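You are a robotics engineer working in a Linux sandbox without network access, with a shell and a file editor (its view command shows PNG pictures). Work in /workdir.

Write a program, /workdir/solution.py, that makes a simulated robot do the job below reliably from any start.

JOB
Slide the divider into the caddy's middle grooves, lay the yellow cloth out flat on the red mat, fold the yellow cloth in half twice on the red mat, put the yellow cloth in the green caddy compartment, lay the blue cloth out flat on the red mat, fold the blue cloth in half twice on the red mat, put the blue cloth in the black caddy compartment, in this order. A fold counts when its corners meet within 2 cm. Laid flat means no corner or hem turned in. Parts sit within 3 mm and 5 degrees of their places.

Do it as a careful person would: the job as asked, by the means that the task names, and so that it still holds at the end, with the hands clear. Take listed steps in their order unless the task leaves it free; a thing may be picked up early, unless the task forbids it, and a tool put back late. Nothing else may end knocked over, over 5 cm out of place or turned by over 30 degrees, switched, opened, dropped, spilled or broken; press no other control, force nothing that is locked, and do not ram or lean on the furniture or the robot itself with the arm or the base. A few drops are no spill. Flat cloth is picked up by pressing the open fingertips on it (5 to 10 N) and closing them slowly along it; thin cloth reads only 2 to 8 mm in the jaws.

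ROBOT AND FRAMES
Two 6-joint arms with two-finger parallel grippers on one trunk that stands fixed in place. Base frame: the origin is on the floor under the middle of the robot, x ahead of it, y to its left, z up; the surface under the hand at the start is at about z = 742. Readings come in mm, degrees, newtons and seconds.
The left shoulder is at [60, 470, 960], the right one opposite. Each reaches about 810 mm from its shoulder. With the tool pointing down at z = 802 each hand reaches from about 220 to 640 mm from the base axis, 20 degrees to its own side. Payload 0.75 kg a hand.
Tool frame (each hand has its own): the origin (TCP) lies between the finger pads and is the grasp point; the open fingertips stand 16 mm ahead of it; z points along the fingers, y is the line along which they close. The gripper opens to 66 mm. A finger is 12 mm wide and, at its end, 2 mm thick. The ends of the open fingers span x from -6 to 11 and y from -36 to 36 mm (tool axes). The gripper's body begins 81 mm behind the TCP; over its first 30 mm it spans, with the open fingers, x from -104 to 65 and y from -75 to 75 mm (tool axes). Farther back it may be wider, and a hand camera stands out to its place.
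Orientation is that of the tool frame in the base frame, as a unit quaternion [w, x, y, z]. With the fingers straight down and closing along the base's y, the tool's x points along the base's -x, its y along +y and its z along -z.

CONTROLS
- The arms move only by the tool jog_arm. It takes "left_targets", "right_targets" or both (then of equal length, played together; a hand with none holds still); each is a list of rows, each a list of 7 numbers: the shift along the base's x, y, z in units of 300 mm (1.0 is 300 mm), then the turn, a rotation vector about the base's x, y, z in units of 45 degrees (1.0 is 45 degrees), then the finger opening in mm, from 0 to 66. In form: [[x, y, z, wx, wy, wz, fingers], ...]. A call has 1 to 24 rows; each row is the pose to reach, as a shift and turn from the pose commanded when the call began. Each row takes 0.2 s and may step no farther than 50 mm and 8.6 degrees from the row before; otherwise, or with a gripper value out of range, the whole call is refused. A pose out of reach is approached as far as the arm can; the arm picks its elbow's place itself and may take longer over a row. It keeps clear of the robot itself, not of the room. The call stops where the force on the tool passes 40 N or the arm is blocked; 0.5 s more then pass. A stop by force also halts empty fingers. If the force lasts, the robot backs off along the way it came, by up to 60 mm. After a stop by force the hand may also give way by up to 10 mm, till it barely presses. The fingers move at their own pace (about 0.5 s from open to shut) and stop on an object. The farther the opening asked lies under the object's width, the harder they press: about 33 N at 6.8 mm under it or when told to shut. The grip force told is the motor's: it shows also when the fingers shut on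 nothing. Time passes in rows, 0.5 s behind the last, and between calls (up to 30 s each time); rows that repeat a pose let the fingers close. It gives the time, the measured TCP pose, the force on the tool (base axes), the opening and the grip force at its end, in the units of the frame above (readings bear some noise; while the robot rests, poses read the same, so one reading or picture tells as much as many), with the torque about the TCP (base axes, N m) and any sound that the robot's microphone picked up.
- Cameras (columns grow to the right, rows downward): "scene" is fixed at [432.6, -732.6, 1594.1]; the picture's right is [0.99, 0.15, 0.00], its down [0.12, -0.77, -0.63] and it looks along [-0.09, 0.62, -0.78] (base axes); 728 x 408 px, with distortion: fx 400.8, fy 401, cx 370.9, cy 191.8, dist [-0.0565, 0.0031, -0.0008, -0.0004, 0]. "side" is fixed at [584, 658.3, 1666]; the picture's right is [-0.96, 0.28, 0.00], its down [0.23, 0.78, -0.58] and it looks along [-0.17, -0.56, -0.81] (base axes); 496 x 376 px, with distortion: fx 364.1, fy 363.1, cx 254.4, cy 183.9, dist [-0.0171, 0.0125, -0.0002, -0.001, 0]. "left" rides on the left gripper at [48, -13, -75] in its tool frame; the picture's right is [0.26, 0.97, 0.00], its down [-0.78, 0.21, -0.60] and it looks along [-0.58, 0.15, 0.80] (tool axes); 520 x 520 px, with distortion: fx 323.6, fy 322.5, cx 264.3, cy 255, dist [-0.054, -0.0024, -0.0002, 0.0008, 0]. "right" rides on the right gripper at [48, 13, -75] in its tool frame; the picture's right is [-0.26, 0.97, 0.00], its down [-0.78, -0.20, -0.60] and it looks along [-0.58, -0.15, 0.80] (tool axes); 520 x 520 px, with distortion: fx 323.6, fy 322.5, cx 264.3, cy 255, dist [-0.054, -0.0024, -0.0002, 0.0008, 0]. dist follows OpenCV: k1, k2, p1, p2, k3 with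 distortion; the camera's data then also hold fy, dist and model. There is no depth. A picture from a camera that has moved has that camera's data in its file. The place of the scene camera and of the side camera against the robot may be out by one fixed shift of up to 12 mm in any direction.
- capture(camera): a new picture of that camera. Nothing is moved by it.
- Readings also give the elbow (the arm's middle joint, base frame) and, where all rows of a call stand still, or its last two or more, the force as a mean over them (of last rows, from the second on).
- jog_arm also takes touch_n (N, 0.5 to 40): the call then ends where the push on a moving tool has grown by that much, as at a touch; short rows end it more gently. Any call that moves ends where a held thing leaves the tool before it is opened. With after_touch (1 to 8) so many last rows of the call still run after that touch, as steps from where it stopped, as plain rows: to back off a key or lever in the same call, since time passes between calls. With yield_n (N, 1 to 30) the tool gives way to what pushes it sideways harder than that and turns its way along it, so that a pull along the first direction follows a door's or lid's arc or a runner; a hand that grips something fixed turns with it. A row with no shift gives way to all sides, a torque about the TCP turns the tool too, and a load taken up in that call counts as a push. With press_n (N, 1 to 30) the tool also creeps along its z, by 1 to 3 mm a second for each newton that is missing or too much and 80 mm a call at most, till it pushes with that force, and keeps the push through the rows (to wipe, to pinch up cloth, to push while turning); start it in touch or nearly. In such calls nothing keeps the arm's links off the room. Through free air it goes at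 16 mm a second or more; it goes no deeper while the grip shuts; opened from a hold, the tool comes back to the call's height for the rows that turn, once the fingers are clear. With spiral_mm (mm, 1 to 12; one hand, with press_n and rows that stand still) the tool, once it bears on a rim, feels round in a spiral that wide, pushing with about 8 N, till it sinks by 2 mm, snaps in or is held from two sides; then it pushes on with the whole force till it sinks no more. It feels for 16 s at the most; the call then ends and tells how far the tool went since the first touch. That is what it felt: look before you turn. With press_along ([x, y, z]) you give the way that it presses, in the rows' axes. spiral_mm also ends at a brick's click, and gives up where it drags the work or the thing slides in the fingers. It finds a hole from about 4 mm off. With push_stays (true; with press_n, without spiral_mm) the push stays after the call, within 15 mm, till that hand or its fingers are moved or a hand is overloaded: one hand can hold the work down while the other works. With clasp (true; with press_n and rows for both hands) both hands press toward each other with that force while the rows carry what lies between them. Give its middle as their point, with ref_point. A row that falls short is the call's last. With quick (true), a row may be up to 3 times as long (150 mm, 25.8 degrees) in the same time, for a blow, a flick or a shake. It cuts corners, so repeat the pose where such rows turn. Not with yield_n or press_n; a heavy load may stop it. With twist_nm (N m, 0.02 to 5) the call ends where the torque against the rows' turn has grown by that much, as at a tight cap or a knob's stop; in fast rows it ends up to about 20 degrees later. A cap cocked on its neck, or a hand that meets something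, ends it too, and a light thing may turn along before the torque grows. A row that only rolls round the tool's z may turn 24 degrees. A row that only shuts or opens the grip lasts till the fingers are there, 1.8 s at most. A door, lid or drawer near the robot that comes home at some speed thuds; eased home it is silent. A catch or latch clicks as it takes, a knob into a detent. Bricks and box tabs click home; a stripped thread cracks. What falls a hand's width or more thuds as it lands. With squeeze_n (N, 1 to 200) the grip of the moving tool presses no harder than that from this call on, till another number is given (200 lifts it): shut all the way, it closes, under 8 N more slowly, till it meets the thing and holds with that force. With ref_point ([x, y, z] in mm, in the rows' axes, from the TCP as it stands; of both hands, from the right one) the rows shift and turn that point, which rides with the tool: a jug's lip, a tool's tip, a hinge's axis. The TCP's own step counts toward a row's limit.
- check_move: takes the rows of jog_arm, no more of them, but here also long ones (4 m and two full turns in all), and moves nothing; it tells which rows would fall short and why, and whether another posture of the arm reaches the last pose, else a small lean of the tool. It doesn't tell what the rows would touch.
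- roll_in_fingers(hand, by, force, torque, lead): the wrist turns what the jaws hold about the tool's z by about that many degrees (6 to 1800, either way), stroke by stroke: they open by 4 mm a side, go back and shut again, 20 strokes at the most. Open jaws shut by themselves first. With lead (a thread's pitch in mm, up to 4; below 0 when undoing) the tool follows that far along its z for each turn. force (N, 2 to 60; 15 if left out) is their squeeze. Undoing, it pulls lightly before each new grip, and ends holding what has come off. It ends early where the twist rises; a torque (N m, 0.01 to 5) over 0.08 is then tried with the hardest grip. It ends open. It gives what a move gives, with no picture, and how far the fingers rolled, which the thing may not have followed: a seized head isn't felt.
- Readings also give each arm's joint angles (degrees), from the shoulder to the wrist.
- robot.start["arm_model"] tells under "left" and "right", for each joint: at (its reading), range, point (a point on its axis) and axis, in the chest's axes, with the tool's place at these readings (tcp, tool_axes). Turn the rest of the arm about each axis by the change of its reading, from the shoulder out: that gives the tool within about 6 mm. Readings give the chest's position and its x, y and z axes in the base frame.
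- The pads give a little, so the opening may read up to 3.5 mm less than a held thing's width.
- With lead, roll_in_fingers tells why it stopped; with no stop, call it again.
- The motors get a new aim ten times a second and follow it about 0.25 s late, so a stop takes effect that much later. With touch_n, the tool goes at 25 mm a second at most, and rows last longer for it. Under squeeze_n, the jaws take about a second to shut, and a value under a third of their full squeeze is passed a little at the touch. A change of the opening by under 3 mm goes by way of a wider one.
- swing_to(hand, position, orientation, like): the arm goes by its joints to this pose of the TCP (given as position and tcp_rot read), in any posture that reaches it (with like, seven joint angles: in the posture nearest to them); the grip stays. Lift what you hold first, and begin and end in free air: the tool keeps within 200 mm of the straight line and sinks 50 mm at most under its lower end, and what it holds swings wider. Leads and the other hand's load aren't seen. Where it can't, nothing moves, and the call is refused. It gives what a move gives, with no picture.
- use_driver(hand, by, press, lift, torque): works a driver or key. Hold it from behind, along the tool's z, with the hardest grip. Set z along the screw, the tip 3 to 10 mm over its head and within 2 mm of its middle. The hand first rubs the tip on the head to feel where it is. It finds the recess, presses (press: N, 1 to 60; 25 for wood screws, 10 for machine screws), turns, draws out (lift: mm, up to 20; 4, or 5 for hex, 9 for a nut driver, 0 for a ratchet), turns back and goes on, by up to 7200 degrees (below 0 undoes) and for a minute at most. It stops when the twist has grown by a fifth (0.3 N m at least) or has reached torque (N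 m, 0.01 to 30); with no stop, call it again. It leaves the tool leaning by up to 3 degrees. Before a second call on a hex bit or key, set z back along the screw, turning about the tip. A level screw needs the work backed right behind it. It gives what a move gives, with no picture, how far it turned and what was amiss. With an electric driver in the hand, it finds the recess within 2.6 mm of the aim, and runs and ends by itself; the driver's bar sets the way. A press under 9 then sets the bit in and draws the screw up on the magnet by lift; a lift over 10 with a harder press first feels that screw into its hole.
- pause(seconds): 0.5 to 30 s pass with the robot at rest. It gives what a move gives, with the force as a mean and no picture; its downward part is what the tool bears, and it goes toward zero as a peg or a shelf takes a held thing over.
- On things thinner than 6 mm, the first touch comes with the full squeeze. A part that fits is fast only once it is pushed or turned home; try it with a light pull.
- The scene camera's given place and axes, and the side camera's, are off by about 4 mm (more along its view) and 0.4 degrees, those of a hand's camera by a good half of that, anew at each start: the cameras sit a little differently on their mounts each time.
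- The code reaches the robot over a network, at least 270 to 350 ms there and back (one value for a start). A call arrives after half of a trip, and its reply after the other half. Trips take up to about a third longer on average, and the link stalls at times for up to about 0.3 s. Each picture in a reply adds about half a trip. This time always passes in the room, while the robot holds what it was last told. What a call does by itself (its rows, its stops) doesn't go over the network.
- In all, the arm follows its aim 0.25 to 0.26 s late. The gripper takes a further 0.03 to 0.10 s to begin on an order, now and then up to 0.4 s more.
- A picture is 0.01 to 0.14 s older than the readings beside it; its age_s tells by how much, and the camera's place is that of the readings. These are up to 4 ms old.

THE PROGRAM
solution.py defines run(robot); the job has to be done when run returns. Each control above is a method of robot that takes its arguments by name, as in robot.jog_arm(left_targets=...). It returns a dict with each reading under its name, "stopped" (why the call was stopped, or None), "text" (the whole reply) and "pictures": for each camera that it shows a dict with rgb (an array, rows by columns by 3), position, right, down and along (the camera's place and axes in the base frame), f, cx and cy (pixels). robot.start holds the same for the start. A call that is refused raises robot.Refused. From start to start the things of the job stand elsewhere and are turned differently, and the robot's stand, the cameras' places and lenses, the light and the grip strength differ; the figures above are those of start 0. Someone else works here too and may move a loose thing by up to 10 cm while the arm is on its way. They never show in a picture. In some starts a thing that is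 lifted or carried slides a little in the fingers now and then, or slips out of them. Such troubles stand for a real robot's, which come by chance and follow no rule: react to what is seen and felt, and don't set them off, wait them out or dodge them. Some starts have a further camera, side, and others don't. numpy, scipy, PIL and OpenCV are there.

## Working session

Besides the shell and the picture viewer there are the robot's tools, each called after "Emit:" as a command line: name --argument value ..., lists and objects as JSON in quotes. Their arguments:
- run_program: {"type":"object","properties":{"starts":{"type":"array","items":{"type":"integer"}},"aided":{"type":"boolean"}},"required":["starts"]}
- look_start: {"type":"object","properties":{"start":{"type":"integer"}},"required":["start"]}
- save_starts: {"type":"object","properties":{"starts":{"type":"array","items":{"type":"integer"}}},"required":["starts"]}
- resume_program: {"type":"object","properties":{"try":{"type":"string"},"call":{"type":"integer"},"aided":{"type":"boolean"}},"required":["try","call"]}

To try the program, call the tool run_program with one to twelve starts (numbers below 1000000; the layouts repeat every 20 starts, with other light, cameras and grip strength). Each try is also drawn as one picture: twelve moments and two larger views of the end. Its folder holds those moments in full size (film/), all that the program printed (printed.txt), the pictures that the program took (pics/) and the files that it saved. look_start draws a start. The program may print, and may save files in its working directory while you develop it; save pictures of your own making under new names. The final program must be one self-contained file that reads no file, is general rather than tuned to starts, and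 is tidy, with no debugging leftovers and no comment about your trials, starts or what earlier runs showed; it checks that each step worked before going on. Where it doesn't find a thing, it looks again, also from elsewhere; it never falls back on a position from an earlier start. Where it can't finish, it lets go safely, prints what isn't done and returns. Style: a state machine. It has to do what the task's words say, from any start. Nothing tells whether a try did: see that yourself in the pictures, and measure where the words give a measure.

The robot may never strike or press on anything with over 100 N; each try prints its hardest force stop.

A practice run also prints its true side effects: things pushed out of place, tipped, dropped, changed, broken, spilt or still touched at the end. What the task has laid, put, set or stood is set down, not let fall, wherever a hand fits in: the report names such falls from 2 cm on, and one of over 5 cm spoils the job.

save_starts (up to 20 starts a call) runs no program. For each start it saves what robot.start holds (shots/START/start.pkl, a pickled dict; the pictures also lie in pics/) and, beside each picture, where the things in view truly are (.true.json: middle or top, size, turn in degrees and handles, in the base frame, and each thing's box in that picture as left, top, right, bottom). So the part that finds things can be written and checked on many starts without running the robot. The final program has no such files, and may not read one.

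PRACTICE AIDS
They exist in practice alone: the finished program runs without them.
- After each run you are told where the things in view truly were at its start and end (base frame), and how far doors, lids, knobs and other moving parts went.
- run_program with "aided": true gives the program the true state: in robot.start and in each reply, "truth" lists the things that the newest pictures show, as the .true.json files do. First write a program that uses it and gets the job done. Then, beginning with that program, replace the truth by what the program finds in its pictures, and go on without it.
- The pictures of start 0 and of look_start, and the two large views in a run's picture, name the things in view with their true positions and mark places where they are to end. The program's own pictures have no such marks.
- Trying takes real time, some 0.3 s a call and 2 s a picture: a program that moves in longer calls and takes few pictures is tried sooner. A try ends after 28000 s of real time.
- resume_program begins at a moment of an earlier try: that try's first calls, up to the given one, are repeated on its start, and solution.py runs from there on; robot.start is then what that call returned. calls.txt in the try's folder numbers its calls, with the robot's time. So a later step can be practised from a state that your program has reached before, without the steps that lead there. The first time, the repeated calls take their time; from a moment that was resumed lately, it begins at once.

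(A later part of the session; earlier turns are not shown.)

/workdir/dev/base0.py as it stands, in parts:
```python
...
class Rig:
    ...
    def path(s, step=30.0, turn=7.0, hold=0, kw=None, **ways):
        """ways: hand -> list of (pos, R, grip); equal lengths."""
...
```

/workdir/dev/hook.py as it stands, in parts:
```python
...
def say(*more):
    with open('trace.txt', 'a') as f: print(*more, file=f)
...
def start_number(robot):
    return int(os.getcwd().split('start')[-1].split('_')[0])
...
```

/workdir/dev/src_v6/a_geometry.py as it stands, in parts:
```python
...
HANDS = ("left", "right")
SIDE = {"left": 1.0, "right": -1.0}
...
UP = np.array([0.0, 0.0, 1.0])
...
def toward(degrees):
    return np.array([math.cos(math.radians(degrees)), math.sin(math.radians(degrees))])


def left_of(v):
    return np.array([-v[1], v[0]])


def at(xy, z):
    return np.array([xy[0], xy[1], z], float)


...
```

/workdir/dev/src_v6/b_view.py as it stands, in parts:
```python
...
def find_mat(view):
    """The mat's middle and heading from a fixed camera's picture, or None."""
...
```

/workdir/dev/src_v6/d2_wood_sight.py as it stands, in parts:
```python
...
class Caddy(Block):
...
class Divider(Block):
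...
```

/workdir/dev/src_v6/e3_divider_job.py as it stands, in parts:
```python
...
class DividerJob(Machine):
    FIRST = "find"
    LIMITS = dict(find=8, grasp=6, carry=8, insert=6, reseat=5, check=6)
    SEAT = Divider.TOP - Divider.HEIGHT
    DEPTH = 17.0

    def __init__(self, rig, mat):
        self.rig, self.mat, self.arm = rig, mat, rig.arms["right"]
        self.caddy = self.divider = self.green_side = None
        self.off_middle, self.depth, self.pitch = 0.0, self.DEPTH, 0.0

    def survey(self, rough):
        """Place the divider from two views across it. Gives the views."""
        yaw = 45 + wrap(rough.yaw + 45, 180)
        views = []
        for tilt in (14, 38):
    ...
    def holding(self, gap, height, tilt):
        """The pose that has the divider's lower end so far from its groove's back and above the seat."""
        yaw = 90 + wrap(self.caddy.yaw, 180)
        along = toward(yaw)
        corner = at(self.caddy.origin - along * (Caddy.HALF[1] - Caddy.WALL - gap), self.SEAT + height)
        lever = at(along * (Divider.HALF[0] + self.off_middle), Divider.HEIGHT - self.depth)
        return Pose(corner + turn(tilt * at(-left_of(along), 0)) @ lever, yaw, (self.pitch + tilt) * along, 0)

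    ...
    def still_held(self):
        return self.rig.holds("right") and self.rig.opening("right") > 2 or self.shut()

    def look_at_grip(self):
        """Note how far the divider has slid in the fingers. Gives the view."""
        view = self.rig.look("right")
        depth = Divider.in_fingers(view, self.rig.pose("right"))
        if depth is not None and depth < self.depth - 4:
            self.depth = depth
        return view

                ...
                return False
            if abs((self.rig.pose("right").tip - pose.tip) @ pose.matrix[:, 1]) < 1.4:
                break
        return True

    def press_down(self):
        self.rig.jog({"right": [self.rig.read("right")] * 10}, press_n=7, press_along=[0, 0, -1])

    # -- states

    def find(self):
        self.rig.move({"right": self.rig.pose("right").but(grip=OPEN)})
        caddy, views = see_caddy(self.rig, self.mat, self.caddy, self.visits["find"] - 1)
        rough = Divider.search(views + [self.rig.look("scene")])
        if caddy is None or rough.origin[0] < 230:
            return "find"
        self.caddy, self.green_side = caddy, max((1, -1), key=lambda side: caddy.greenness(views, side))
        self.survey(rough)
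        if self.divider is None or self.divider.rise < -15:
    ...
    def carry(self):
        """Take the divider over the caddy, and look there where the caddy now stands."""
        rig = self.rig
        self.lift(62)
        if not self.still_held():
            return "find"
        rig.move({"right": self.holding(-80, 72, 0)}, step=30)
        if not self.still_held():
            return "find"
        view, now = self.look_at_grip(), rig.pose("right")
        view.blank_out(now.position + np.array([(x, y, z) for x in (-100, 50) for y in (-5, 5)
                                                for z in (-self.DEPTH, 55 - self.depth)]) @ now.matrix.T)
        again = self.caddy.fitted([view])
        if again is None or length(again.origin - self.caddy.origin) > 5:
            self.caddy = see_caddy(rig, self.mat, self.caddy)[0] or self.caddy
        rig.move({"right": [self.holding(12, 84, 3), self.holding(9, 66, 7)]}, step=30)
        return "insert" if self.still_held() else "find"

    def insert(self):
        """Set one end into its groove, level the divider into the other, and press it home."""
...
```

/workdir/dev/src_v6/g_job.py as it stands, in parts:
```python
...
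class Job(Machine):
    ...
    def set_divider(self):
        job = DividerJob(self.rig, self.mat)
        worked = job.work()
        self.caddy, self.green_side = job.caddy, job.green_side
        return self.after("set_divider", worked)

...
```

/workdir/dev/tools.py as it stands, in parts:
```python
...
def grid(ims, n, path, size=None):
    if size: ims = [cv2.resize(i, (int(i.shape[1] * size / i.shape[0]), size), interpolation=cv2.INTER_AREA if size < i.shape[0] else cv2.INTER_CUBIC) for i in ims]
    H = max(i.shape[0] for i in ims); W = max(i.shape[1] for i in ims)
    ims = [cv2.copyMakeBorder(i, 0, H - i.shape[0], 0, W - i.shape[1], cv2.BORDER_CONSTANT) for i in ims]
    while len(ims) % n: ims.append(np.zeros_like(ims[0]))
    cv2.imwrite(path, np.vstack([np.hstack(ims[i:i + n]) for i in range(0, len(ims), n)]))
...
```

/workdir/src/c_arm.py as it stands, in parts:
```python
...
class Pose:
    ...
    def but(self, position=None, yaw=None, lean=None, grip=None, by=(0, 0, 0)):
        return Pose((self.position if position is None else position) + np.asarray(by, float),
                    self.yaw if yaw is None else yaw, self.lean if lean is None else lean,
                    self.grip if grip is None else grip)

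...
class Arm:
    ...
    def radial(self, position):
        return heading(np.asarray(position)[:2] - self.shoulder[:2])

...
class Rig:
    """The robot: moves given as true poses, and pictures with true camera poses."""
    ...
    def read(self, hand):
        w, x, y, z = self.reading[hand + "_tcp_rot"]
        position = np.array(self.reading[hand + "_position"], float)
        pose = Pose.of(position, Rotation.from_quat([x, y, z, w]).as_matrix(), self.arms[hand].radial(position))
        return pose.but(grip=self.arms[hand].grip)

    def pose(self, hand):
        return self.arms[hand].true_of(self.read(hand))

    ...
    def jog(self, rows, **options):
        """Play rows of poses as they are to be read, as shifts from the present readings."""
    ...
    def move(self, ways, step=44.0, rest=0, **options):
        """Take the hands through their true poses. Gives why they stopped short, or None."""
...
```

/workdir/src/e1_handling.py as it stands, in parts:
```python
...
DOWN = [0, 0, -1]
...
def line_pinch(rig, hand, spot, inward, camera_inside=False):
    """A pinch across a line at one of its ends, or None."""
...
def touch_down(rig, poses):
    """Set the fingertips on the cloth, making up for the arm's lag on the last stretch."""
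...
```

View /workdir/pics/o.png

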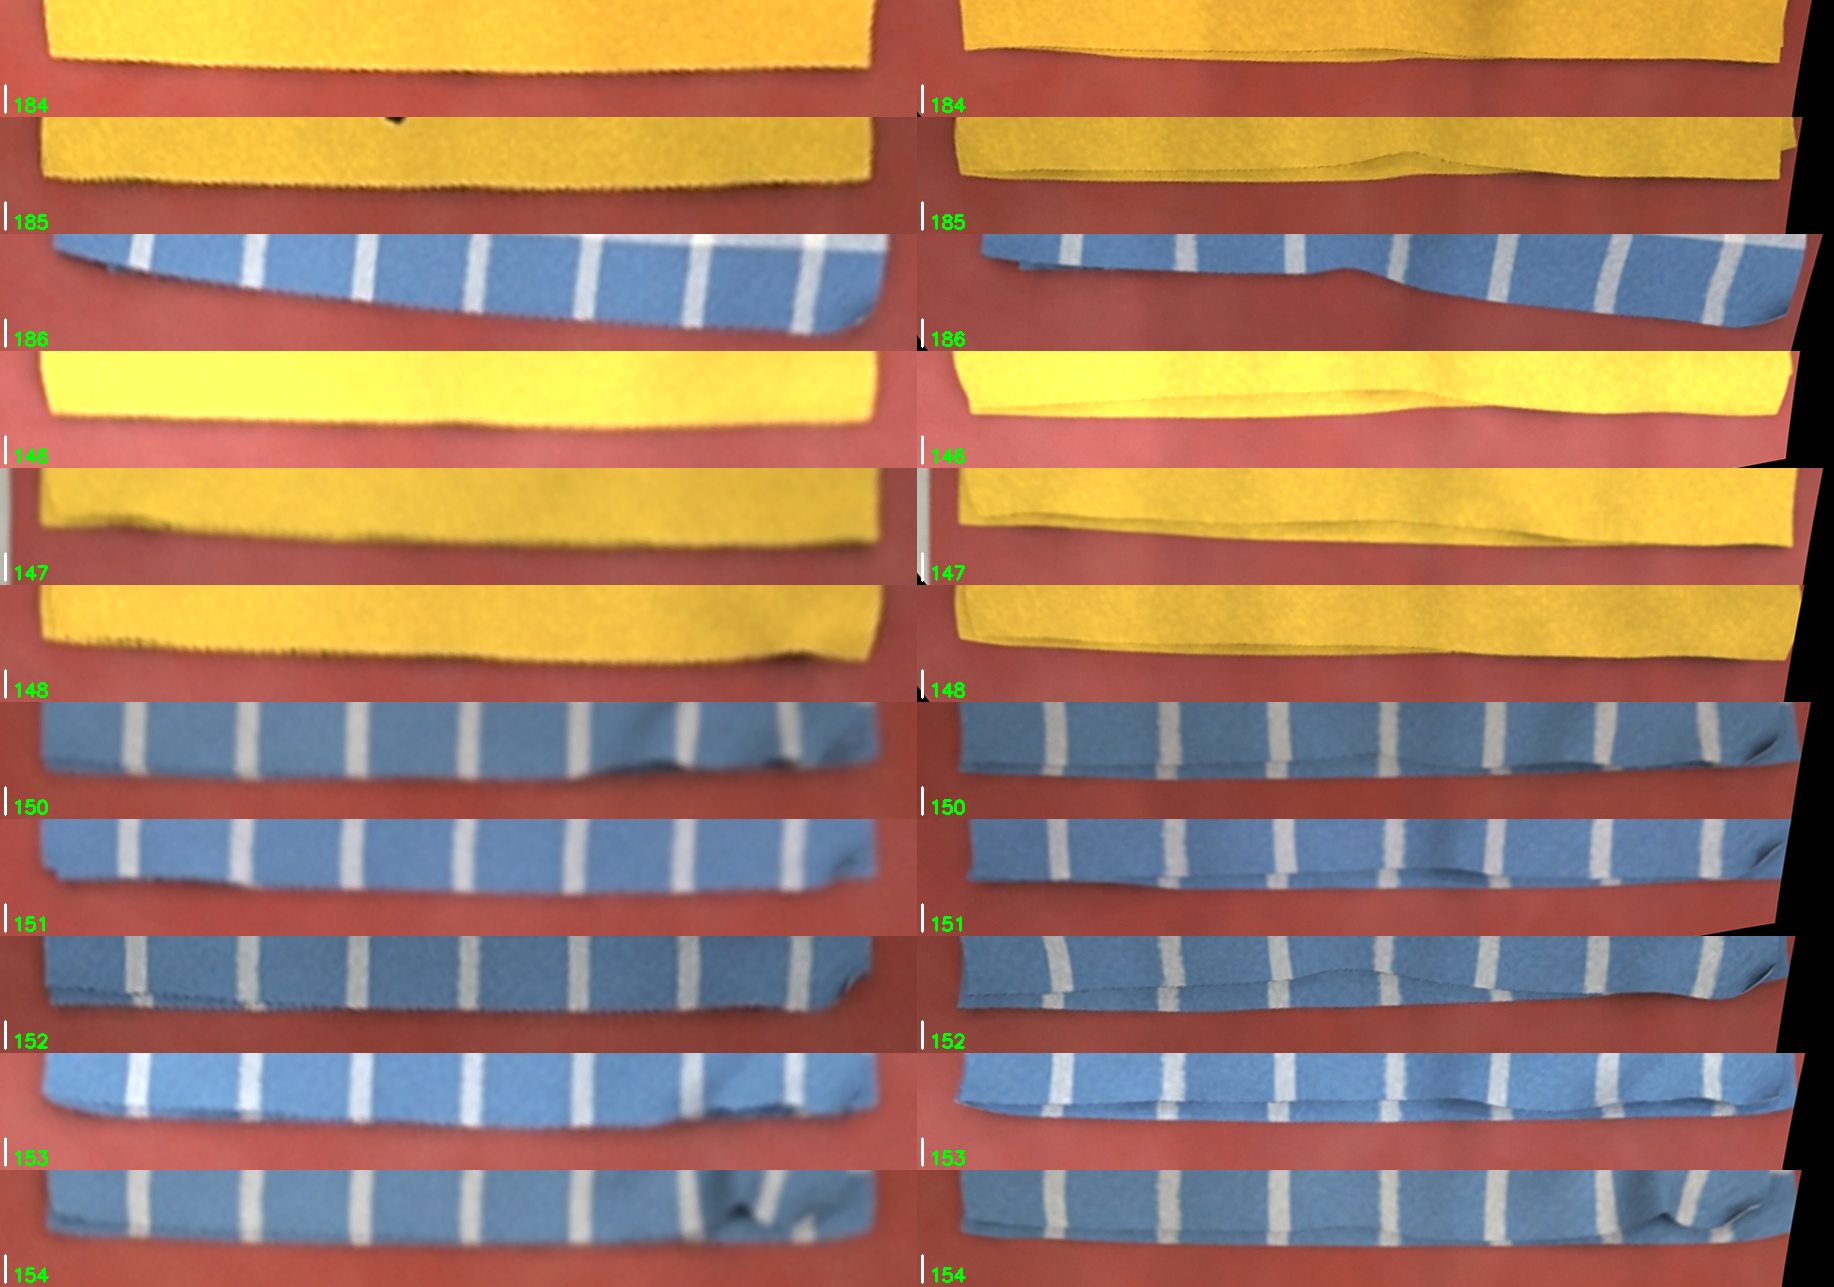

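```bash
cd /workdir/dev && for f in e10 e11 e12 e16 e17; do echo "#### $f"; cat $f.py | cut -c1-230 | head -70; done | head -300
```

```text
#### e10

_let_go = let_go
def let_go(rig, hands, *a, **k):
    more = any(s in STATE[0] for s in ('fold_twice', 'stow'))
    if more: snap(rig, list(hands), 'held')
    _let_go(rig, hands, *a, **k)
_move = Rig.move
def wrapped(rig, ways, step=44.0, rest=0, **k):
    out = _move(rig, ways, step, rest, **k)
    if rest and any(s in STATE[0] for s in ('fold_twice', 'stow')): snap(rig, rig.fixed, 'hang')
    return out
Rig.move = wrapped

def close(rig, poses, shifts, force=7, steps=6, hold=1):
    if not touch_down(rig, poses): return False
    rows = {}
    for h, p in poses.items():
        now = rig.read(h); s = at(shifts.get(h, (0, 0)), 0)
        rows[h] = [now] * 4 + [now.but(grip=p.grip * (1 - k / steps), by=s * k / steps + unit(s) * 3) for k in range(1, steps + 1) for _ in range(hold)]
        rows[h] += rows[h][-1:] * 2
    rig.jog(rows, press_n=force, squeeze_n=40, press_along=[0, 0, -1])
    if any(rig.opening(h) > 14 for h in poses): rig.jog({h: [rig.read(h).but(grip=0)] * 3 for h in poses}, press_n=force, press_along=[0, 0, -1])
    slack = [h for h in poses if rig.squeeze(h) < 15 and rig.opening(h) > 0.6]
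    if slack: rig.jog({h: [rig.read(h).but(grip=g) for g in (rig.opening(h) + 1.5, 0, 0)] for h in slack})
    return all(map(rig.holds, poses))

def trial(rig, name, spot, inward):
    along = left_of(inward); shift = np.zeros(2); k = {}
    if name[0] == 'P':
        op, bias, static = {'Pa': (48, 3.5, 1), 'Pb': (62, 2.0, 0), 'Pc': (48, 6, 1), 'Pd': (48, 1.2, 1)}[name]
        pose = tilted(pinch_at(rig, 'right', spot + inward * (op / 2 - 7), inward, op), -inward, bias)
        shift = inward * op / 2 * static
    elif name[0] == 'S':
        k = {'Sa': dict(force=10, steps=9, hold=2), 'Sb': dict(force=24)}[name]; op = 62
        pose = pinch_at(rig, 'right', spot + inward * 14, along, op)
    else:
        op = 48; pose = pinch_at(rig, 'right', spot + inward * 16, along, op)
    rig.move({'right': pose.but(by=70 * UP)})
    if name == 'M':
        touch_down(rig, {'right': pose}); now = rig.read('right')
        rig.jog({'right': [now] * 3 + [now.but(by=at(inward * d, 0)) for d in (8, 16, 24, 28, 28)]}, press_n=4, press_along=[0, 0, -1])
        pose = pose.but(lean=pose.lean + 12 * inward).with_tip_at(at(spot + inward * 11, MAT_Z + 2))
        rig.move({'right': rig.pose('right').but(by=30 * UP)}); snap(rig, ['right'], name + ' swept')
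    ok = close(rig, {'right': pose}, {'right': shift}, **k)
    say('TRIAL', name, ok, rig.opening('right'), rig.squeeze('right'))
    now = rig.pose('right')
    snap(rig, ['right'], name + ' shut')
    if ok:
        rig.move({'right': now.but(by=at(inward * 15, 55))}); snap(rig, ['right'] + list(rig.fixed), name + ' lift')
        say('TRIAL   lifted', rig.opening('right'))
        rig.move({'right': [now.but(by=at(-inward * 6, 14)), now.but(by=2 * UP)]}, step=20)
    unpinch(rig, {'right': -shift * 1.4}, op)

def fold_twice(self):
    rig, V = self.rig, self.V
    quad = Quad(self.chart); inward = left_of(unit(quad.edges[1]))
    for name, d in zip(V['trials'], (-85, 85)):
        trial(rig, name, quad.middles[1] + d * unit(quad.edges[1]), inward)
    self.see_mat(); quad = Quad(self.chart); inward = left_of(unit(quad.edges[1]))
    line = [p for p in quad.middles[1] + np.arange(-30, 190)[:, None] * inward if self.chart.covers(p)[0]]
    M, O = line[0], line[-1]
    say('M', M, 'O', O, length(M - O))
    end = np.array([350, -10])
    if V['offset']:
        self.fold([O - 20 * inward, M + 5 * inward], end, 90)
    else:
        right = tilted(pinch_at(rig, 'right', M + inward * 15, inward, 44), -inward, 3.5)
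        tip = at(O - 20 * inward, MAT_Z + 3)
        left = Pose(tip, heading(inward), -33 * inward, PINCH).with_tip_at(tip)
        say('clearance', rig.clearance({'left': left, 'right': right.but(by=at(inward * 22, 0))}))
#### e11

watching('check_once', [(1, 60), (2, 120)])
def experiment(robot):
    k = start_number(robot) % 12
    colour = 'blue' if k % 2 == 1 else 'yellow'
    V.update(stepwise=k % 4 < 2, offset=14 if k in (5, 10) else 0, stretch=[10, 16][k // 2 % 2], end=345,
             bite=[22, 32][k // 3 % 2], tilt=[8, 5][k // 6], leans=[(20, 38), (25, 25), (15, 45)][k % 3], travel=195,
             side=0, way=90, comb=k % 4 in (0, 3))
    global CLOCK; CLOCK = 270
    rig, mat = calibrate(robot)
    say('variant', colour, V)
    print(colour, ClothJob(rig, mat, colour, mat.world([5 + (108 if colour == 'blue' else -108), -405])).work())
#### e12
def experiment(robot):
    rig, mat = calibrate(robot)
    a = rig.arms['right']
    def go(x, y, z, yaw, lean=0, tag=''):
        rig.move({'right': Pose(at(mat.world([x, y]), z), yaw, lean * toward(yaw), OPEN)}); snap(rig, ['right'], tag); say(tag, rig.pose('right').position)
    go(-60, -310, 1080, 0, -18, 'over0')
    go(-60, -250, 930, 0, -12, 'div0')
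    go(5, -420, 1060, 90, -15, 'over90')
    go(5, -465, 960, 90, -5, 'mid90')
    if start_number(robot) < 3:
        go(5, -325, 830, 90, 0, 'groove')
        go(-15, -340, 830, 60, 0, 'groove')
    go(-50, -270, 1000, 90, -15, 'div90')
    go(5, -345, 960, -90, -5, 'mid-90')
    snap(rig, list(rig.fixed), 'fixed')
#### e16
def before_release(self):
    snap(self.rig, ['right', 'left'] if V['two'] else ['right'], 'held')
ClothJob.before_release = before_release
def close_ups(self):
    rig, q = self.rig, self.halved
    rig.move({h: rig.arms[h].aiming(at(c - [25, 0], 748), -SIDE[h] * 80, 48, 215) for h, c in zip(HANDS, q.corners[:1:-1])}); snap(rig, HANDS, 'closeup')
_check = ClothJob.check_twice
def check_twice(self):
    out = _check(self)
    if self.chart.area > 3000: close_ups(self)
    return out
ClothJob.check_twice = check_twice
_stowed = ClothJob.check_stowed
def check_stowed(self):
    out = _stowed(self); rig = self.rig
    rig.move({'right': rig.arms['right'].aiming(at(self.compartment + [30, -30], 750), 30, 15, 240)}); snap(rig, ['right'], 'closeup')
    return 'done' if out == 'fetch' else out
ClothJob.check_stowed = check_stowed
_once = ClothJob.fold_once
COUNT = [0]
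def fold_once(self):
    k = K + 5 * COUNT[0]; COUNT[0] += 1
    V.update(two=k % 4 != 3, bite=[32, 39][k % 2 if k % 4 != 3 else k // 4 % 2], arc=[0.55, 0.8][k // 2 % 2], rise=[8, 25][k // 4 % 2]); self.note = dict(V)
    return _once(self)
ClothJob.fold_once = fold_once
_pinch = pinch
def pinch(rig, poses, shifts=None, press=7):
    out = _pinch(rig, poses, shifts, press)
    say('PINCH', STATE[0], out, [(h, rig.opening(h), rig.squeeze(h)) for h in poses])
    if shifts: snap(rig, list(poses), 'shut')
    return out
_move = Rig.move
def wrapped(rig, ways, step=44.0, rest=0, **k):
    out = _move(rig, ways, step, rest, **k)
    if rest and any(s in STATE[0] for s in ('draw_out2', 'stow')): snap(rig, list(rig.fixed), 'hang')
    return out
Rig.move = wrapped
def experiment(robot):
    global CLOCK, K; CLOCK = 600; K = start_number(robot) % 12
    V['rub'] = [0, 25][K % 2]
    _run(robot)
#### e17
_check = ClothJob.check_twice
def check_twice(self):
    out = _check(self); rig = self.rig
    if self.chart.area > 3000:
        tips = Folded(self.chart).tips
        rig.move({h: rig.arms[h].aiming(at(c - [25, 0], 748), -SIDE[h] * 80, 48, 215) for h, c in zip(HANDS, tips[:1:-1])}); snap(rig, HANDS, 'closeup')
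    return out
ClothJob.check_twice = check_twice
_stowed = ClothJob.check_stowed
def check_stowed(self):
    out = _stowed(self); rig = self.rig
    rig.move({'right': rig.arms['right'].aiming(at(self.compartment + [30, -30], 750), 30, 15, 240)}); snap(rig, ['right'], 'closeup')
    if self.chart.area > 3000 and K % 2:
        pose = pinch_at(rig, 'right', self.chart.middle, toward(90), PINCH, z=Caddy.FLOOR + 4)
        if pose and not rig.move({'right': pose.but(by=100 * UP)}):
            pinch(rig, {'right': pose}, press=[14, 24][K // 2 % 2]); rig.move({'right': rig.pose('right').but(by=50 * UP)}); snap(rig, ['right', 'scene'], 'hard')
            say('== hard', rig.opening('right')); let_go(rig, ['right'], PINCH, Caddy.FLOOR + 14)
    return 'done' if out == 'fetch' else out
ClothJob.check_stowed = check_stowed
_once = ClothJob.fold_once
COUNT = [0]
def fold_once(self):
    k = K + 5 * COUNT[0]; COUNT[0] += 1
    V.update(scoop=k % 3 == 2, strip=[10, 15, 6][k % 3], inset=[3, 6][k // 3 % 2]); self.note = (V['scoop'], V['strip'], V['inset'])
    return _once(self)
ClothJob.fold_once = fold_once
_flat = ClothJob.is_flat
def is_flat(self):
    return _flat(self) or self.last_was == 'pull' and self.chart.area > 86000 and Quad(self.chart).sides.min() > 288
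ClothJob.is_flat = is_flat
_inspect = ClothJob.inspect
def inspect(self):
    self.last_was = self.last
    return _inspect(self)
ClothJob.inspect = inspect
_pinch = pinch
def pinch(rig, poses, shifts=None, press=7):
    out = _pinch(rig, poses, shifts, press)
    say('PINCH', STATE[0], out, [(h, rig.opening(h), rig.squeeze(h)) for h in poses])
    if re.search('twice|stow', STATE[0]): snap(rig, list(poses), 'shut')
    return out
_move = Rig.move
def wrapped(rig, ways, step=44.0, rest=0, **k):
    out = _move(rig, ways, step, rest, **k)
    if rest and re.search('twice|stow', STATE[0]): snap(rig, list(rig.fixed), 'hang')
    return out
Rig.move = wrapped
def experiment(robot):
    global CLOCK, K; CLOCK = 680; K = start_number(robot) % 12
    if K >= 6: Job.STEPS = {k: Job.STEPS[k] for k in ('set_divider', 'stow_blue', 'stow_yellow')}
    _run(robot)
```

```bash
cd /workdir/dev && cat e20.py | cut -c1-240; grep -n -A22 "def free_corner" src_v6/f_cloth_job.py; cat hook.py | cut -c1-200; cat build.sh
```

```text
def tail_pics(job, tag, spot):
    rig = job.rig
    snap(rig, ['right'], tag)
def look_tail(job, tag):
    rig = job.rig; spot = np.array([0.62, 0.38]) @ job.trail()
    job.see({'right': rig.arms['right'].aiming(at(spot, MAT_Z), 130, 8, 350)}, fixed=True)
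    end, way = job.tail(); anchor = rig.pose('left').tip[:2]
    c = min(job.chart.corners(), key=lambda c: length(c.tip - end))
    say('TAIL', tag, 'far %.0f doubt %.1f angle %.0f blunt %.1f' % (length(way), c.doubt, c.angle, c.bluntness), end)
    rig.move({'right': rig.arms['right'].aiming(at(end - 15 * unit(way), MAT_Z), 60, 25, 170)}); snap(rig, ['right'], 'lying ' + tag)
def draw(job, flip, wait, fall_kind):
    rig, hand, (start, end) = job.rig, 'left', job.trail()
    now, radial = rig.pose(hand), rig.arms[hand].radial((start + end) / 2)
    yaw = heading(start - end) - job.lies[hand] + flip
    yaw = radial + np.clip(wrap(yaw - radial), -140, 140); here = now.tip[:2]
    say('DRAW yaw now %.0f to %.0f' % (now.yaw, yaw))
    way = [Pose(at(here, max(980, now.tip[2])), now.yaw, grip=0), Pose(at((here + start) / 2, 1215), yaw, grip=0), Pose(at(start, 1215), yaw, grip=0)]
    prof = [((0.1, 418), (0.75, 240), (1, 108)), ((0.0, 440), (0.3, 392), (0.8, 250), (1, 108))][fall_kind]
    fall = [Pose(at(start + share * (end - start), MAT_Z + height), yaw, grip=0) for share, height in prof]
    rig.park('right'); rig.move({hand: way}, rest=3)
    if wait: hold_still(rig, wait)
    rig.move({hand: fall}, step=32)

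ClothJob.trail = lambda self: (np.array([265, 0.6 * self.mat.origin[1] - 110]), np.array([620, 0.6 * self.mat.origin[1] + 200]))
def side_look(job, tag, end=None):
    rig = job.rig
    spot = np.array([0.62, 0.38]) @ job.trail() if end is None else end
    job.see({'right': rig.arms['right'].aiming(at(spot, MAT_Z), 130, 8, 350 if end is None else 220)}, fixed=end is None)
    end, way = job.tail()
    c = min(job.chart.corners(), key=lambda c: length(c.tip - end))
    say('TAIL', tag, 'far %.0f doubt %.1f angle %.0f blunt %.1f' % (length(way), c.doubt, c.angle, c.bluntness), end)
    rig.move({'right': rig.arms['right'].aiming(at(end - 8 * c.inward * -1, MAT_Z), heading(way) + 270, 64, 150)}); snap(rig, ['right'], 'side ' + tag)
    say('SIDE', tag, end)
    rig.move({'right': rig.pose('right').but(by=60 * UP)})
    return end, c
def experiment(robot):
    K = start_number(robot) % 12; flip = K % 2; kind = K // 2 % 3
    rig = Rig(robot); whole = Job(rig); whole.visits = dict(find_mat=1); whole.find_mat()
    job = ClothJob(rig, whole.mat, Frame(whole.mat.world([5, -405]), 0), 'blue', 1); job.visits = dict.fromkeys(job.LIMITS, 1)
    for _ in range(3):
        job.inspect()
        if job.take_any() == 'draw_out': break
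    draw(job, 180 * flip, 3, 0)
    end, c = side_look(job, 'f%d before' % flip)
    out = unit(end - rig.pose('left').tip[:2])
    spot = end - (4, 20, 20)[kind] * out
    pose = Pose(at(spot, MAT_Z + 1), heading(out) + 90 + 180, grip=3.0); pose = pose.with_tip_at(at(spot, MAT_Z + 1))
    rig.move({'right': pose.but(by=70 * UP)}); touch_down(rig, {'right': pose})
    if kind == 0:
        rig.jog({'right': [rig.read('right')] * 10}, press_n=8, press_along=[0, 0, -1])
    elif kind == 1:
        rig.jog({'right': [rig.read('right')] * 4}, press_n=2, press_along=[0, 0, -1], push_stays=True)
        now = rig.pose('left'); rig.move({'left': now.but(by=at(-30 * out, -85))}, step=20); snap(rig, ['right', 'scene'], 'mid')
        now = rig.pose('left'); rig.move({'left': now.but(by=at(-40 * out, 0))}, step=10)
        rig.jog({'right': [rig.read('right').but(by=at(8 * k * out, 0)) for k in range(1, 13)]}, press_n=2, press_along=[0, 0, -1])
    else:
        rig.jog({'right': [rig.read('right').but(by=at(9 * max(k, 0) * out, 0)) for k in range(-2, 17)]}, press_n=2, press_along=[0, 0, -1])
    snap(rig, ['right'], 'mid2')
    rig.move({'right': rig.pose('right').but(by=70 * UP)})
    side_look(job, 'f%d after%d' % (flip, kind), rig.pose('right').tip[:2])
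    if rig.holds('left'):
        now = rig.pose('left'); spot = np.array([400, 60.])
        rig.park('right'); rig.move({'left': [Pose(at(now.tip[:2], 980), now.yaw, grip=0), Pose(at(spot, 1250), -155, grip=0)]})
        tip = rig.pose('left').tip - [0, 0, 395]
        rig.move({'right': rig.arms['right'].aiming(tip, 90, 65, 230)}); snap(rig, ['right'], 'hang a')
def hold_still(rig, seconds):
    if hasattr(rig.robot._r, 'pause'): rig.reading = rig.robot.pause(seconds=seconds)
345:    def free_corner(self):
346-        """Lift a corner whose tip is turned under, so that it springs out, and lay it down trailing."""
347-        rig, quad = self.rig, Quad(self.chart)
348-        self.last, self.freed = "free_corner", self.freed + 1
349-        worst = quad.lacks.argmax()
350-        hand, inward = "right" if worst in (1, 2) else "left", unit(self.chart.middle - quad.corners[worst])
351-        closings = (left_of(inward), inward) if V['across'] == (self.freed % 2 == 1) else (inward, left_of(inward))
352-        poses = [pinch_at(rig, hand, quad.corners[worst] + 52 * inward, closing, PINCH - 4) for closing in closings]
353-        pose = min(filter(None, poses), key=lambda pose: length(pose.lean) // 15, default=None)
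354-        self.note = (int(worst), pose and ('along' if abs(pose.matrix[:2, 1] @ inward) > 0.7 else 'across'))
355-        if pose is None or rig.move({hand: pose.but(by=80 * UP)}):
356-            return "inspect"
357-        if pinch(rig, {hand: pose}):
358-            now = rig.pose(hand)
359-            rig.move({hand: [now.but(by=at(shift * inward, height)) for shift, height in
360-                             ((-8, 45), (-8, 45), (-4, 26), (18, 6), (24, 0))]}, step=12)
361-        unpinch(rig, {hand: -26 * inward * rig.holds(hand)}, PINCH)
362-        return "inspect"
363-
364-    def look_closer(self, poses):
365-        """Look from just above some pinches. Gives whether the cloth still lies as before."""
366-        rig = self.rig
367-        if rig.move({hand: [pose.but(by=at((0, SIDE[hand] * max(0, 130 - SIDE[hand] * pose.tip[1]) * (len(poses) - 1)), 150)),


# ---- development hooks
import pickle, time, traceback, os, json, glob, sys
np.set_printoptions(suppress=True, precision=1, linewidth=170)
STATE = ['start']
def stack_tag():
    names = []; f = sys._getframe(1)
    while f:
        names.append(f.f_code.co_name); f = f.f_back
    skip = {'stack_tag', 'call', 'jog', 'move', 'look', 'picture', '_logged_look', '_logged_jog', '_logged_move', 'wrapped', 'work', 'run', 'experiment', '<module>', '<listcomp>', '<dictcomp>', 'snap'
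    names = names[:names.index('work')] if 'work' in names else names[:6]
    names = [n for n in names if n not in skip][::-1]
    return STATE[0] + ' ' + '.'.join(names[1:])
class Logged:
    def __init__(s, robot):
        s._r = robot; s.start = robot.start; s.Refused = robot.Refused; s.log = []; s.n = 0; s.t0 = time.time(); s.last = robot.start; s.tag = ''
    def __getattr__(s, name):
        f = getattr(s._r, name)
        def call(**kw):
            t = time.time()
            rep = f(**kw); s.n += 1; tag = stack_tag() + s.tag
            if name == 'capture':
                s.log.append(('cap', kw['camera'], dict(rep, reading=s.last, tag=tag, n=s.n)))
            else:
                if 'clock' in rep: s.last = rep
                s.log.append((name, kw, dict(rep, tag=tag, n=s.n, real=time.time() - t)))
            return rep
        return call
def say(*more):
    with open('trace.txt', 'a') as f: print(*more, file=f)
_jog = Rig.jog
def _logged_jog(rig, rows, **k):
    before = rig.reading['clock']; out = _jog(rig, rows, **k); r = rig.reading
    say('#%d %s t=%.1f n%d' % (rig.robot.n, stack_tag(), r['clock'], len(list(rows.values())[0])), (r['stopped'] or '')[:80], 'REACH' if 'out of reach' in r['text'] else '',
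        *['| %s tip%s aim%s yaw%.0f lean%s F%s o%.1f g%.0f' % (h[0], rig.pose(h).tip, rig.arms[h].true_of(rows[h][-1]).tip, rig.pose(h).yaw, rig.pose(h).lean.round(), np.array(r[h + '_contact_force'])
    return out
Rig.jog = _logged_jog
_move0 = Rig.move
def _logged_move(rig, *a, **k):
    out = _move0(rig, *a, **k)
    if out: say('   MOVE', stack_tag(), out[:200])
    return out
Rig.move = _logged_move
_look = Rig.look
def _logged_look(self, camera, *a, **k):
    v = _look(self, camera, *a, **k)
    p = self.robot.log[-1][2]['pictures'][camera]
    p['raw'] = {k: p[k] for k in ('position', 'right', 'down', 'along')}
    p['position'] = v.position; p['right'], p['down'], p['along'] = v.axes; p['cast'] = v.cast
    return v
Rig.look = _logged_look
def snap(rig, cams, tag):
    rig.robot.tag = ' ' + tag
    for c in cams: rig.look(c)
    rig.robot.tag = ''
def start_number(robot):
    return int(os.getcwd().split('start')[-1].split('_')[0])
def checkpoint(rig, name, **extra):
    pickle.dump(dict(arms={h: a.__dict__ for h, a in rig.arms.items()}, fixed=rig.fixed, casts=rig.casts, n=rig.robot.n, **extra), open('cp_%s.pkl' % name, 'wb'))
def wrap_states(cls):
    for name in [n for n in cls.LIMITS if hasattr(cls, n)]:
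        def make(name, f):
            def wrapped(self):
                STATE[0] = '%s:%s%d' % (getattr(self, 'colour', 'd')[0], name, self.visits[name])
                if self.rig.reading['clock'] > globals().get('CLOCK', 1e9) + (100 if re.search('fold|check|stow', name) else 0):
                    say('== CLOCK'); self.visits[name] = 999; return name
                out = f(self); more = ''
                if name in ('inspect', 'check_once', 'check_twice', 'check_stowed') and self.chart is not None and self.chart.area > 3000:
                    q = Quad(self.chart)
                    more = '%dk %s m%.0f r%.0f' % (self.chart.area // 1000, q.sides.round().astype(int), q.missing.max(), q.ragged) + ('@%d' % q.missing.argmax() if self.chart.area > 83000 else '')
                    if name != 'inspect':
                        fo = Folded(self.chart); more = '%.1fk %s b%s' % (self.chart.area / 1000, fo.sides.round().astype(int), np.round(fo.bulges).astype(int))
                    say('   corners', q.corners.round().tolist(), 'free %.2f' % q.free)
                say('==', STATE[0], '->', out, 't=%.0f real=%.0f' % (self.rig.reading['clock'], time.time() - self.rig.robot.t0), more, self.__dict__.pop('note', ''))
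                return out
            return wrapped
        setattr(cls, name, make(name, getattr(cls, name)))
for _c in Machine.__subclasses__(): wrap_states(_c)
_cal = Rig.calibrate
def _logged_cal(rig, mat):
    _cal(rig, mat); say('calibrated', mat.origin, rig.arms['left'].errors, rig.arms['right'].errors, rig.fixed); checkpoint(rig, 'start', mat=mat.__dict__)
Rig.calibrate = _logged_cal
_run = globals().get('run')
def run(robot):
    robot = Logged(robot)
    try:
        (globals().get('experiment') or _run)(robot)
    except Exception:
        traceback.print_exc(file=open('trace.txt', 'a')); print(traceback.format_exc()[-600:])
    finally:
        pickle.dump(robot.log, open('log.pkl', 'wb'))
#!/bin/bash
# build.sh [experiment.py ...]: concatenates src (and the hooks with an experiment) into solution.py
cd /workdir
if [ -n "$1" ]; then cat src/*.py dev/hook.py "$@" > solution.py; else cat src/*.py > solution.py; fi
python3 -m py_compile solution.py && date
```

```bash
cd /workdir && ls runs/026_start182 runs/026_start182/film; python3 - <<'E'
import sys; sys.path.insert(0,'/workdir/dev')
from lib import *
run='/workdir/runs/026_start182'
ims=[]
for f in sorted(glob.glob(run+'/film/*'))[-3:]:
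    im=cv2.imread(f); print(f,im.shape); ims.append(cv2.resize(im,(900,int(900*im.shape[0]/im.shape[1]))))
grid(ims,2,'/workdir/pics/o.png')
E
```

```text
runs/026_start182:
calls.txt
cp_start.pkl
film
film.png
log.pkl
pics
printed.txt
solution.py
trace.txt

runs/026_start182/film:
00_0s.png
01_13s.png
02_27s.png
03_48s.png
04_67s.png
05_87s.png
06_108s.png
07_131s.png
08_157s.png
09_200s.png
10_236s.png
11_268s.png
/workdir/runs/026_start182/film/09_200s.png (400, 640, 3)
/workdir/runs/026_start182/film/10_236s.png (400, 640, 3)
/workdir/runs/026_start182/film/11_268s.png (400, 640, 3)
```

View /workdir/runs/026_start182/film.png

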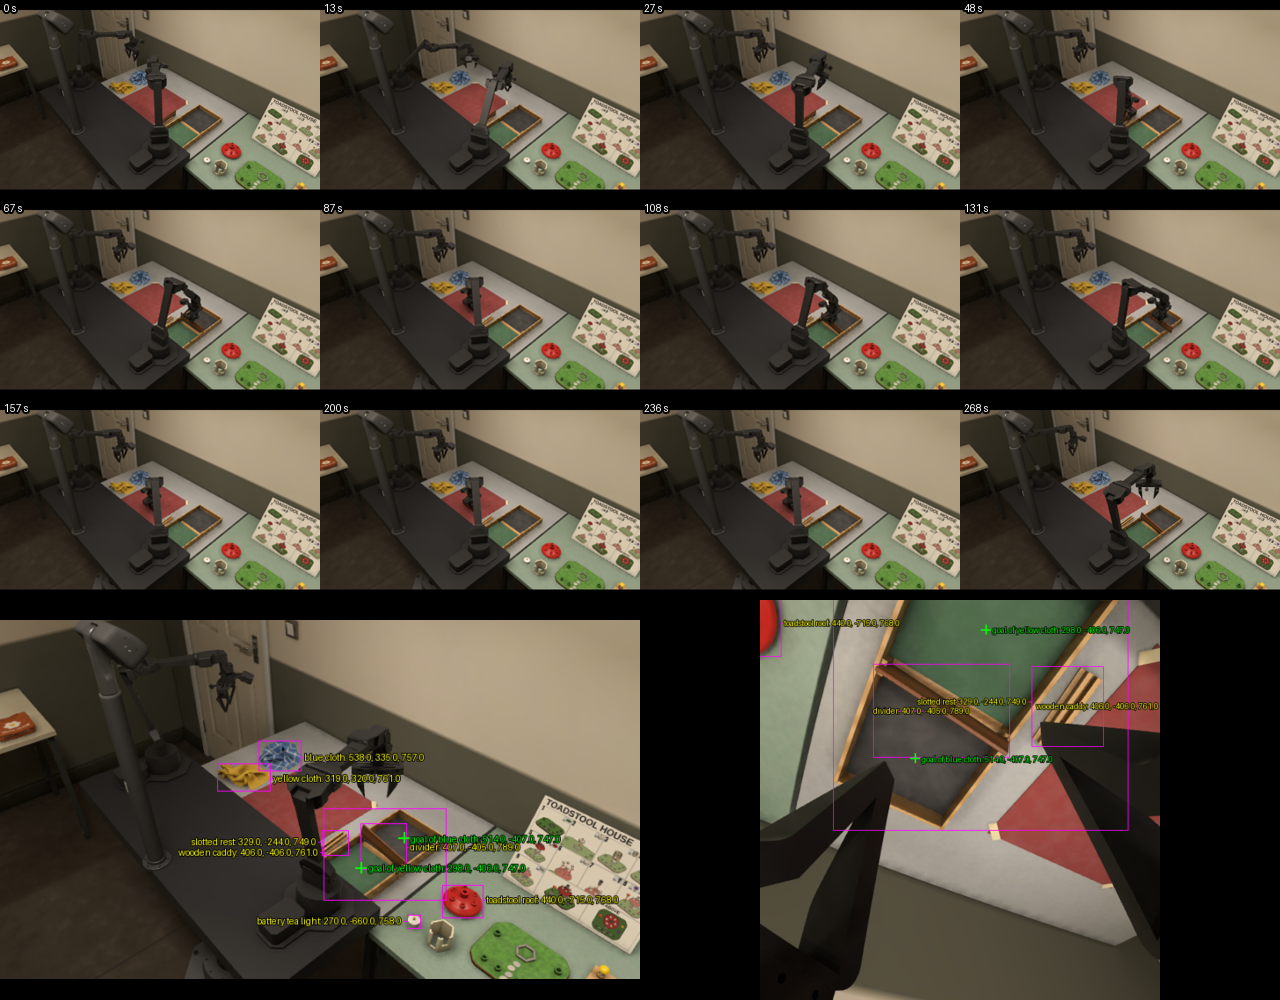

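```bash
cd /workdir && cp -r src dev/src_v7 && python3 - <<'E'
import re
p='src/e3_divider_job.py'; s=open(p).read()
s=s.replace('''    DEPTH = 17.0

''','''    DEPTH = 17.0
    NUDGES = ((0, 0), (-4, 0), (-3, 2.5), (-3, -2.5), (-7, 0), (3, 0))

''')
s=s.replace('''        corner = at(self.caddy.origin - along * (Caddy.HALF[1] - Caddy.WALL - gap), self.SEAT + height)
''','''        nudge = np.dot(self.NUDGES[max(self.visits["insert"] - 1, 0)], [along, left_of(along)])
        corner = at(self.caddy.origin + nudge - along * (Caddy.HALF[1] - Caddy.WALL - gap), self.SEAT + height)
''')
s=s.replace('''    # -- states

    def find(self):''','''    def is_down(self):
        self.look_at_grip()
        return self.rig.pose("right").position[2] + self.depth < Divider.TOP + 8

    def wiggle(self):
        """Press while working the divider from side to side toward the groove of its lower end."""
        now = self.rig.read("right")
        along = toward(now.yaw)
        shifts = [(0, 0)] * 2 + [(-9, 9)] * 3 + [(-11, -9)] * 3 + [(-11, 9)] * 3 + [(-4, 0)] * 3
        self.rig.jog({"right": [now.but(by=at(np.dot(shift, [along, left_of(along)]), 0)) for shift in shifts]},
                     press_n=5, press_along=[0, 0, -1])
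        self.press_down()

    # -- states

    def find(self):''')
s=s.replace('''        if not self.still_held():
            return "find"
        self.look_at_grip()
        if rig.pose("right").position[2] + self.depth > Divider.TOP + 8:
            return "reseat"
''','''            if self.still_held() and not self.is_down():
                self.wiggle()
        if not self.still_held():
            return "find"
        if not self.is_down():
            return "reseat"
''')
open(p,'w').write(s)
E
cat > dev/e22.py <<'E'
def glide(rig, poses, a, b, heights):
    def station(hand, h):
        out = toward(rig.arms[hand].radial(poses[hand].tip))
        return poses[hand].but(by=at(h * (a * out + b * SIDE[hand] * left_of(out)), h))
    rig.move({h: [station(h, 90), station(h, heights[0])] for h in poses}, step=30)
    for k in heights[1:]:
        rig.move({h: station(h, k) for h in poses}, step=7)
def experiment(robot):
    K = start_number(robot)
    rig = Rig(robot); whole = Job(rig); whole.visits = dict(find_mat=1); whole.find_mat()
    if K < 192:
        whole.set_divider(); return
    n = 0
    for spots in ((np.array([430., 175]), np.array([430., -125])), (np.array([430., 240]), np.array([430., -55])), (np.array([430., 85]), np.array([560., -130]))):
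        for a, b, heights, tilt, force in ((0.3, 0.3, (38, 19, 0), 0, 7), (0.3, 0.3, (38, 19, 6, 0), 0.25, 7), (-0.2, 0.3, (38, 19, 0), 0, 7),
                                           (0.3, 0.3, (28, 14, 0), 0, 4), (0.45, 0.3, (28, 14, 0), 0.12, 7), (None, 0, 0, 0, 7)):
            poses = {h: line_pinch(rig, h, s, np.array([0., -SIDE[h]])) for h, s in zip(HANDS, spots)}
            rig.move({h: p.but(by=100 * UP) for h, p in poses.items()})
            if a is None: touch_down(rig, poses)
            else: glide(rig, poses, a, b, heights)
            res = {h: [rig.pose(h).tip - poses[h].tip] for h in HANDS}
            if tilt:
                for h in HANDS: rig.jog({h: [rig.read(h)] * 6}, press_n=force, press_along=[float(v) for v in at(-tilt * toward(rig.arms[h].radial(poses[h].tip)), -1)]); res[h].append(rig.pose(h).tip - poses[h].tip)
            else:
                rig.jog({h: [rig.read(h)] * 6 for h in HANDS}, press_n=force, press_along=DOWN)
                for h in HANDS: res[h].append(rig.pose(h).tip - poses[h].tip)
            rig.jog({h: [rig.read(h).but(grip=48 * (1 - s)) for s in np.r_[0, 0, np.arange(1, 7) / 6, 1]] for h in HANDS}, press_n=force, press_along=DOWN, squeeze_n=40)
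            for h in HANDS:
                res[h].append(rig.pose(h).tip - poses[h].tip); out = toward(rig.arms[h].radial(poses[h].tip))
                say('LAND', n // 6, n % 6, h, *['%.1f %.1f %.1f' % (r[:2] @ out, SIDE[h] * r[:2] @ left_of(out), r[2]) for r in res[h]])
            n += 1
E
dev/build.sh dev/e22.py; cat src/a_geometry.py | sed -n 1,83p
```

```text
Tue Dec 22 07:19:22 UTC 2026
import math
import re

import cv2
import numpy as np
from scipy import ndimage, optimize
from scipy.spatial.transform import Rotation

HANDS = ("left", "right")
SIDE = {"left": 1.0, "right": -1.0}
OTHER = {"left": "right", "right": "left"}
UP = np.array([0.0, 0.0, 1.0])

TABLE_Z = 740.0
MAT_Z = 742.0
MAT_HALF = np.array([210.0, 200.0])
FINGERTIP = np.array([2.0, 0.0, 16.0])
OPEN = 66.0


# ---------------------------------------------------------------- geometry

def unit(v):
    v = np.asarray(v, float)
    return v / (np.linalg.norm(v) + 1e-12)


def length(v):
    return float(np.linalg.norm(v))


def wrap(degrees, period=360.0):
    return (degrees + period / 2) % period - period / 2


def heading(v):
    return math.degrees(math.atan2(v[1], v[0]))


def toward(degrees):
    return np.array([math.cos(math.radians(degrees)), math.sin(math.radians(degrees))])


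def left_of(v):
    return np.array([-v[1], v[0]])


def at(xy, z):
    return np.array([xy[0], xy[1], z], float)


def turn(vector):
    """Rotation matrix of a rotation vector in degrees."""
    return cv2.Rodrigues(np.radians(np.asarray(vector, float)))[0]


def turn_vector(matrix):
    return np.degrees(cv2.Rodrigues(np.ascontiguousarray(matrix))[0].ravel())


def tool(yaw=0.0, lean=0.0, lean_to=None):
    """Fingers down, the camera looking toward yaw, the fingertips leaning toward lean_to."""
    way = toward(yaw if lean_to is None else lean_to)
    return turn([lean * way[1], -lean * way[0], 0]) @ turn([0, 0, yaw]) @ np.diag([-1.0, 1.0, -1.0])


class Frame:
    """A place and a heading on the table."""

    def __init__(self, origin, yaw):
        self.origin = np.array(origin[:2], float)
        self.yaw = float(yaw)
        self.axes = np.array([toward(yaw), toward(yaw + 90)])

    def world(self, local):
        return self.origin + np.asarray(local, float) @ self.axes

    def local(self, world):
        return (np.asarray(world, float)[..., :2] - self.origin) @ self.axes.T

    def points(self, local):
        local = np.atleast_2d(np.asarray(local, float))
        return np.c_[self.world(local[:, :2]), local[:, 2]]
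```

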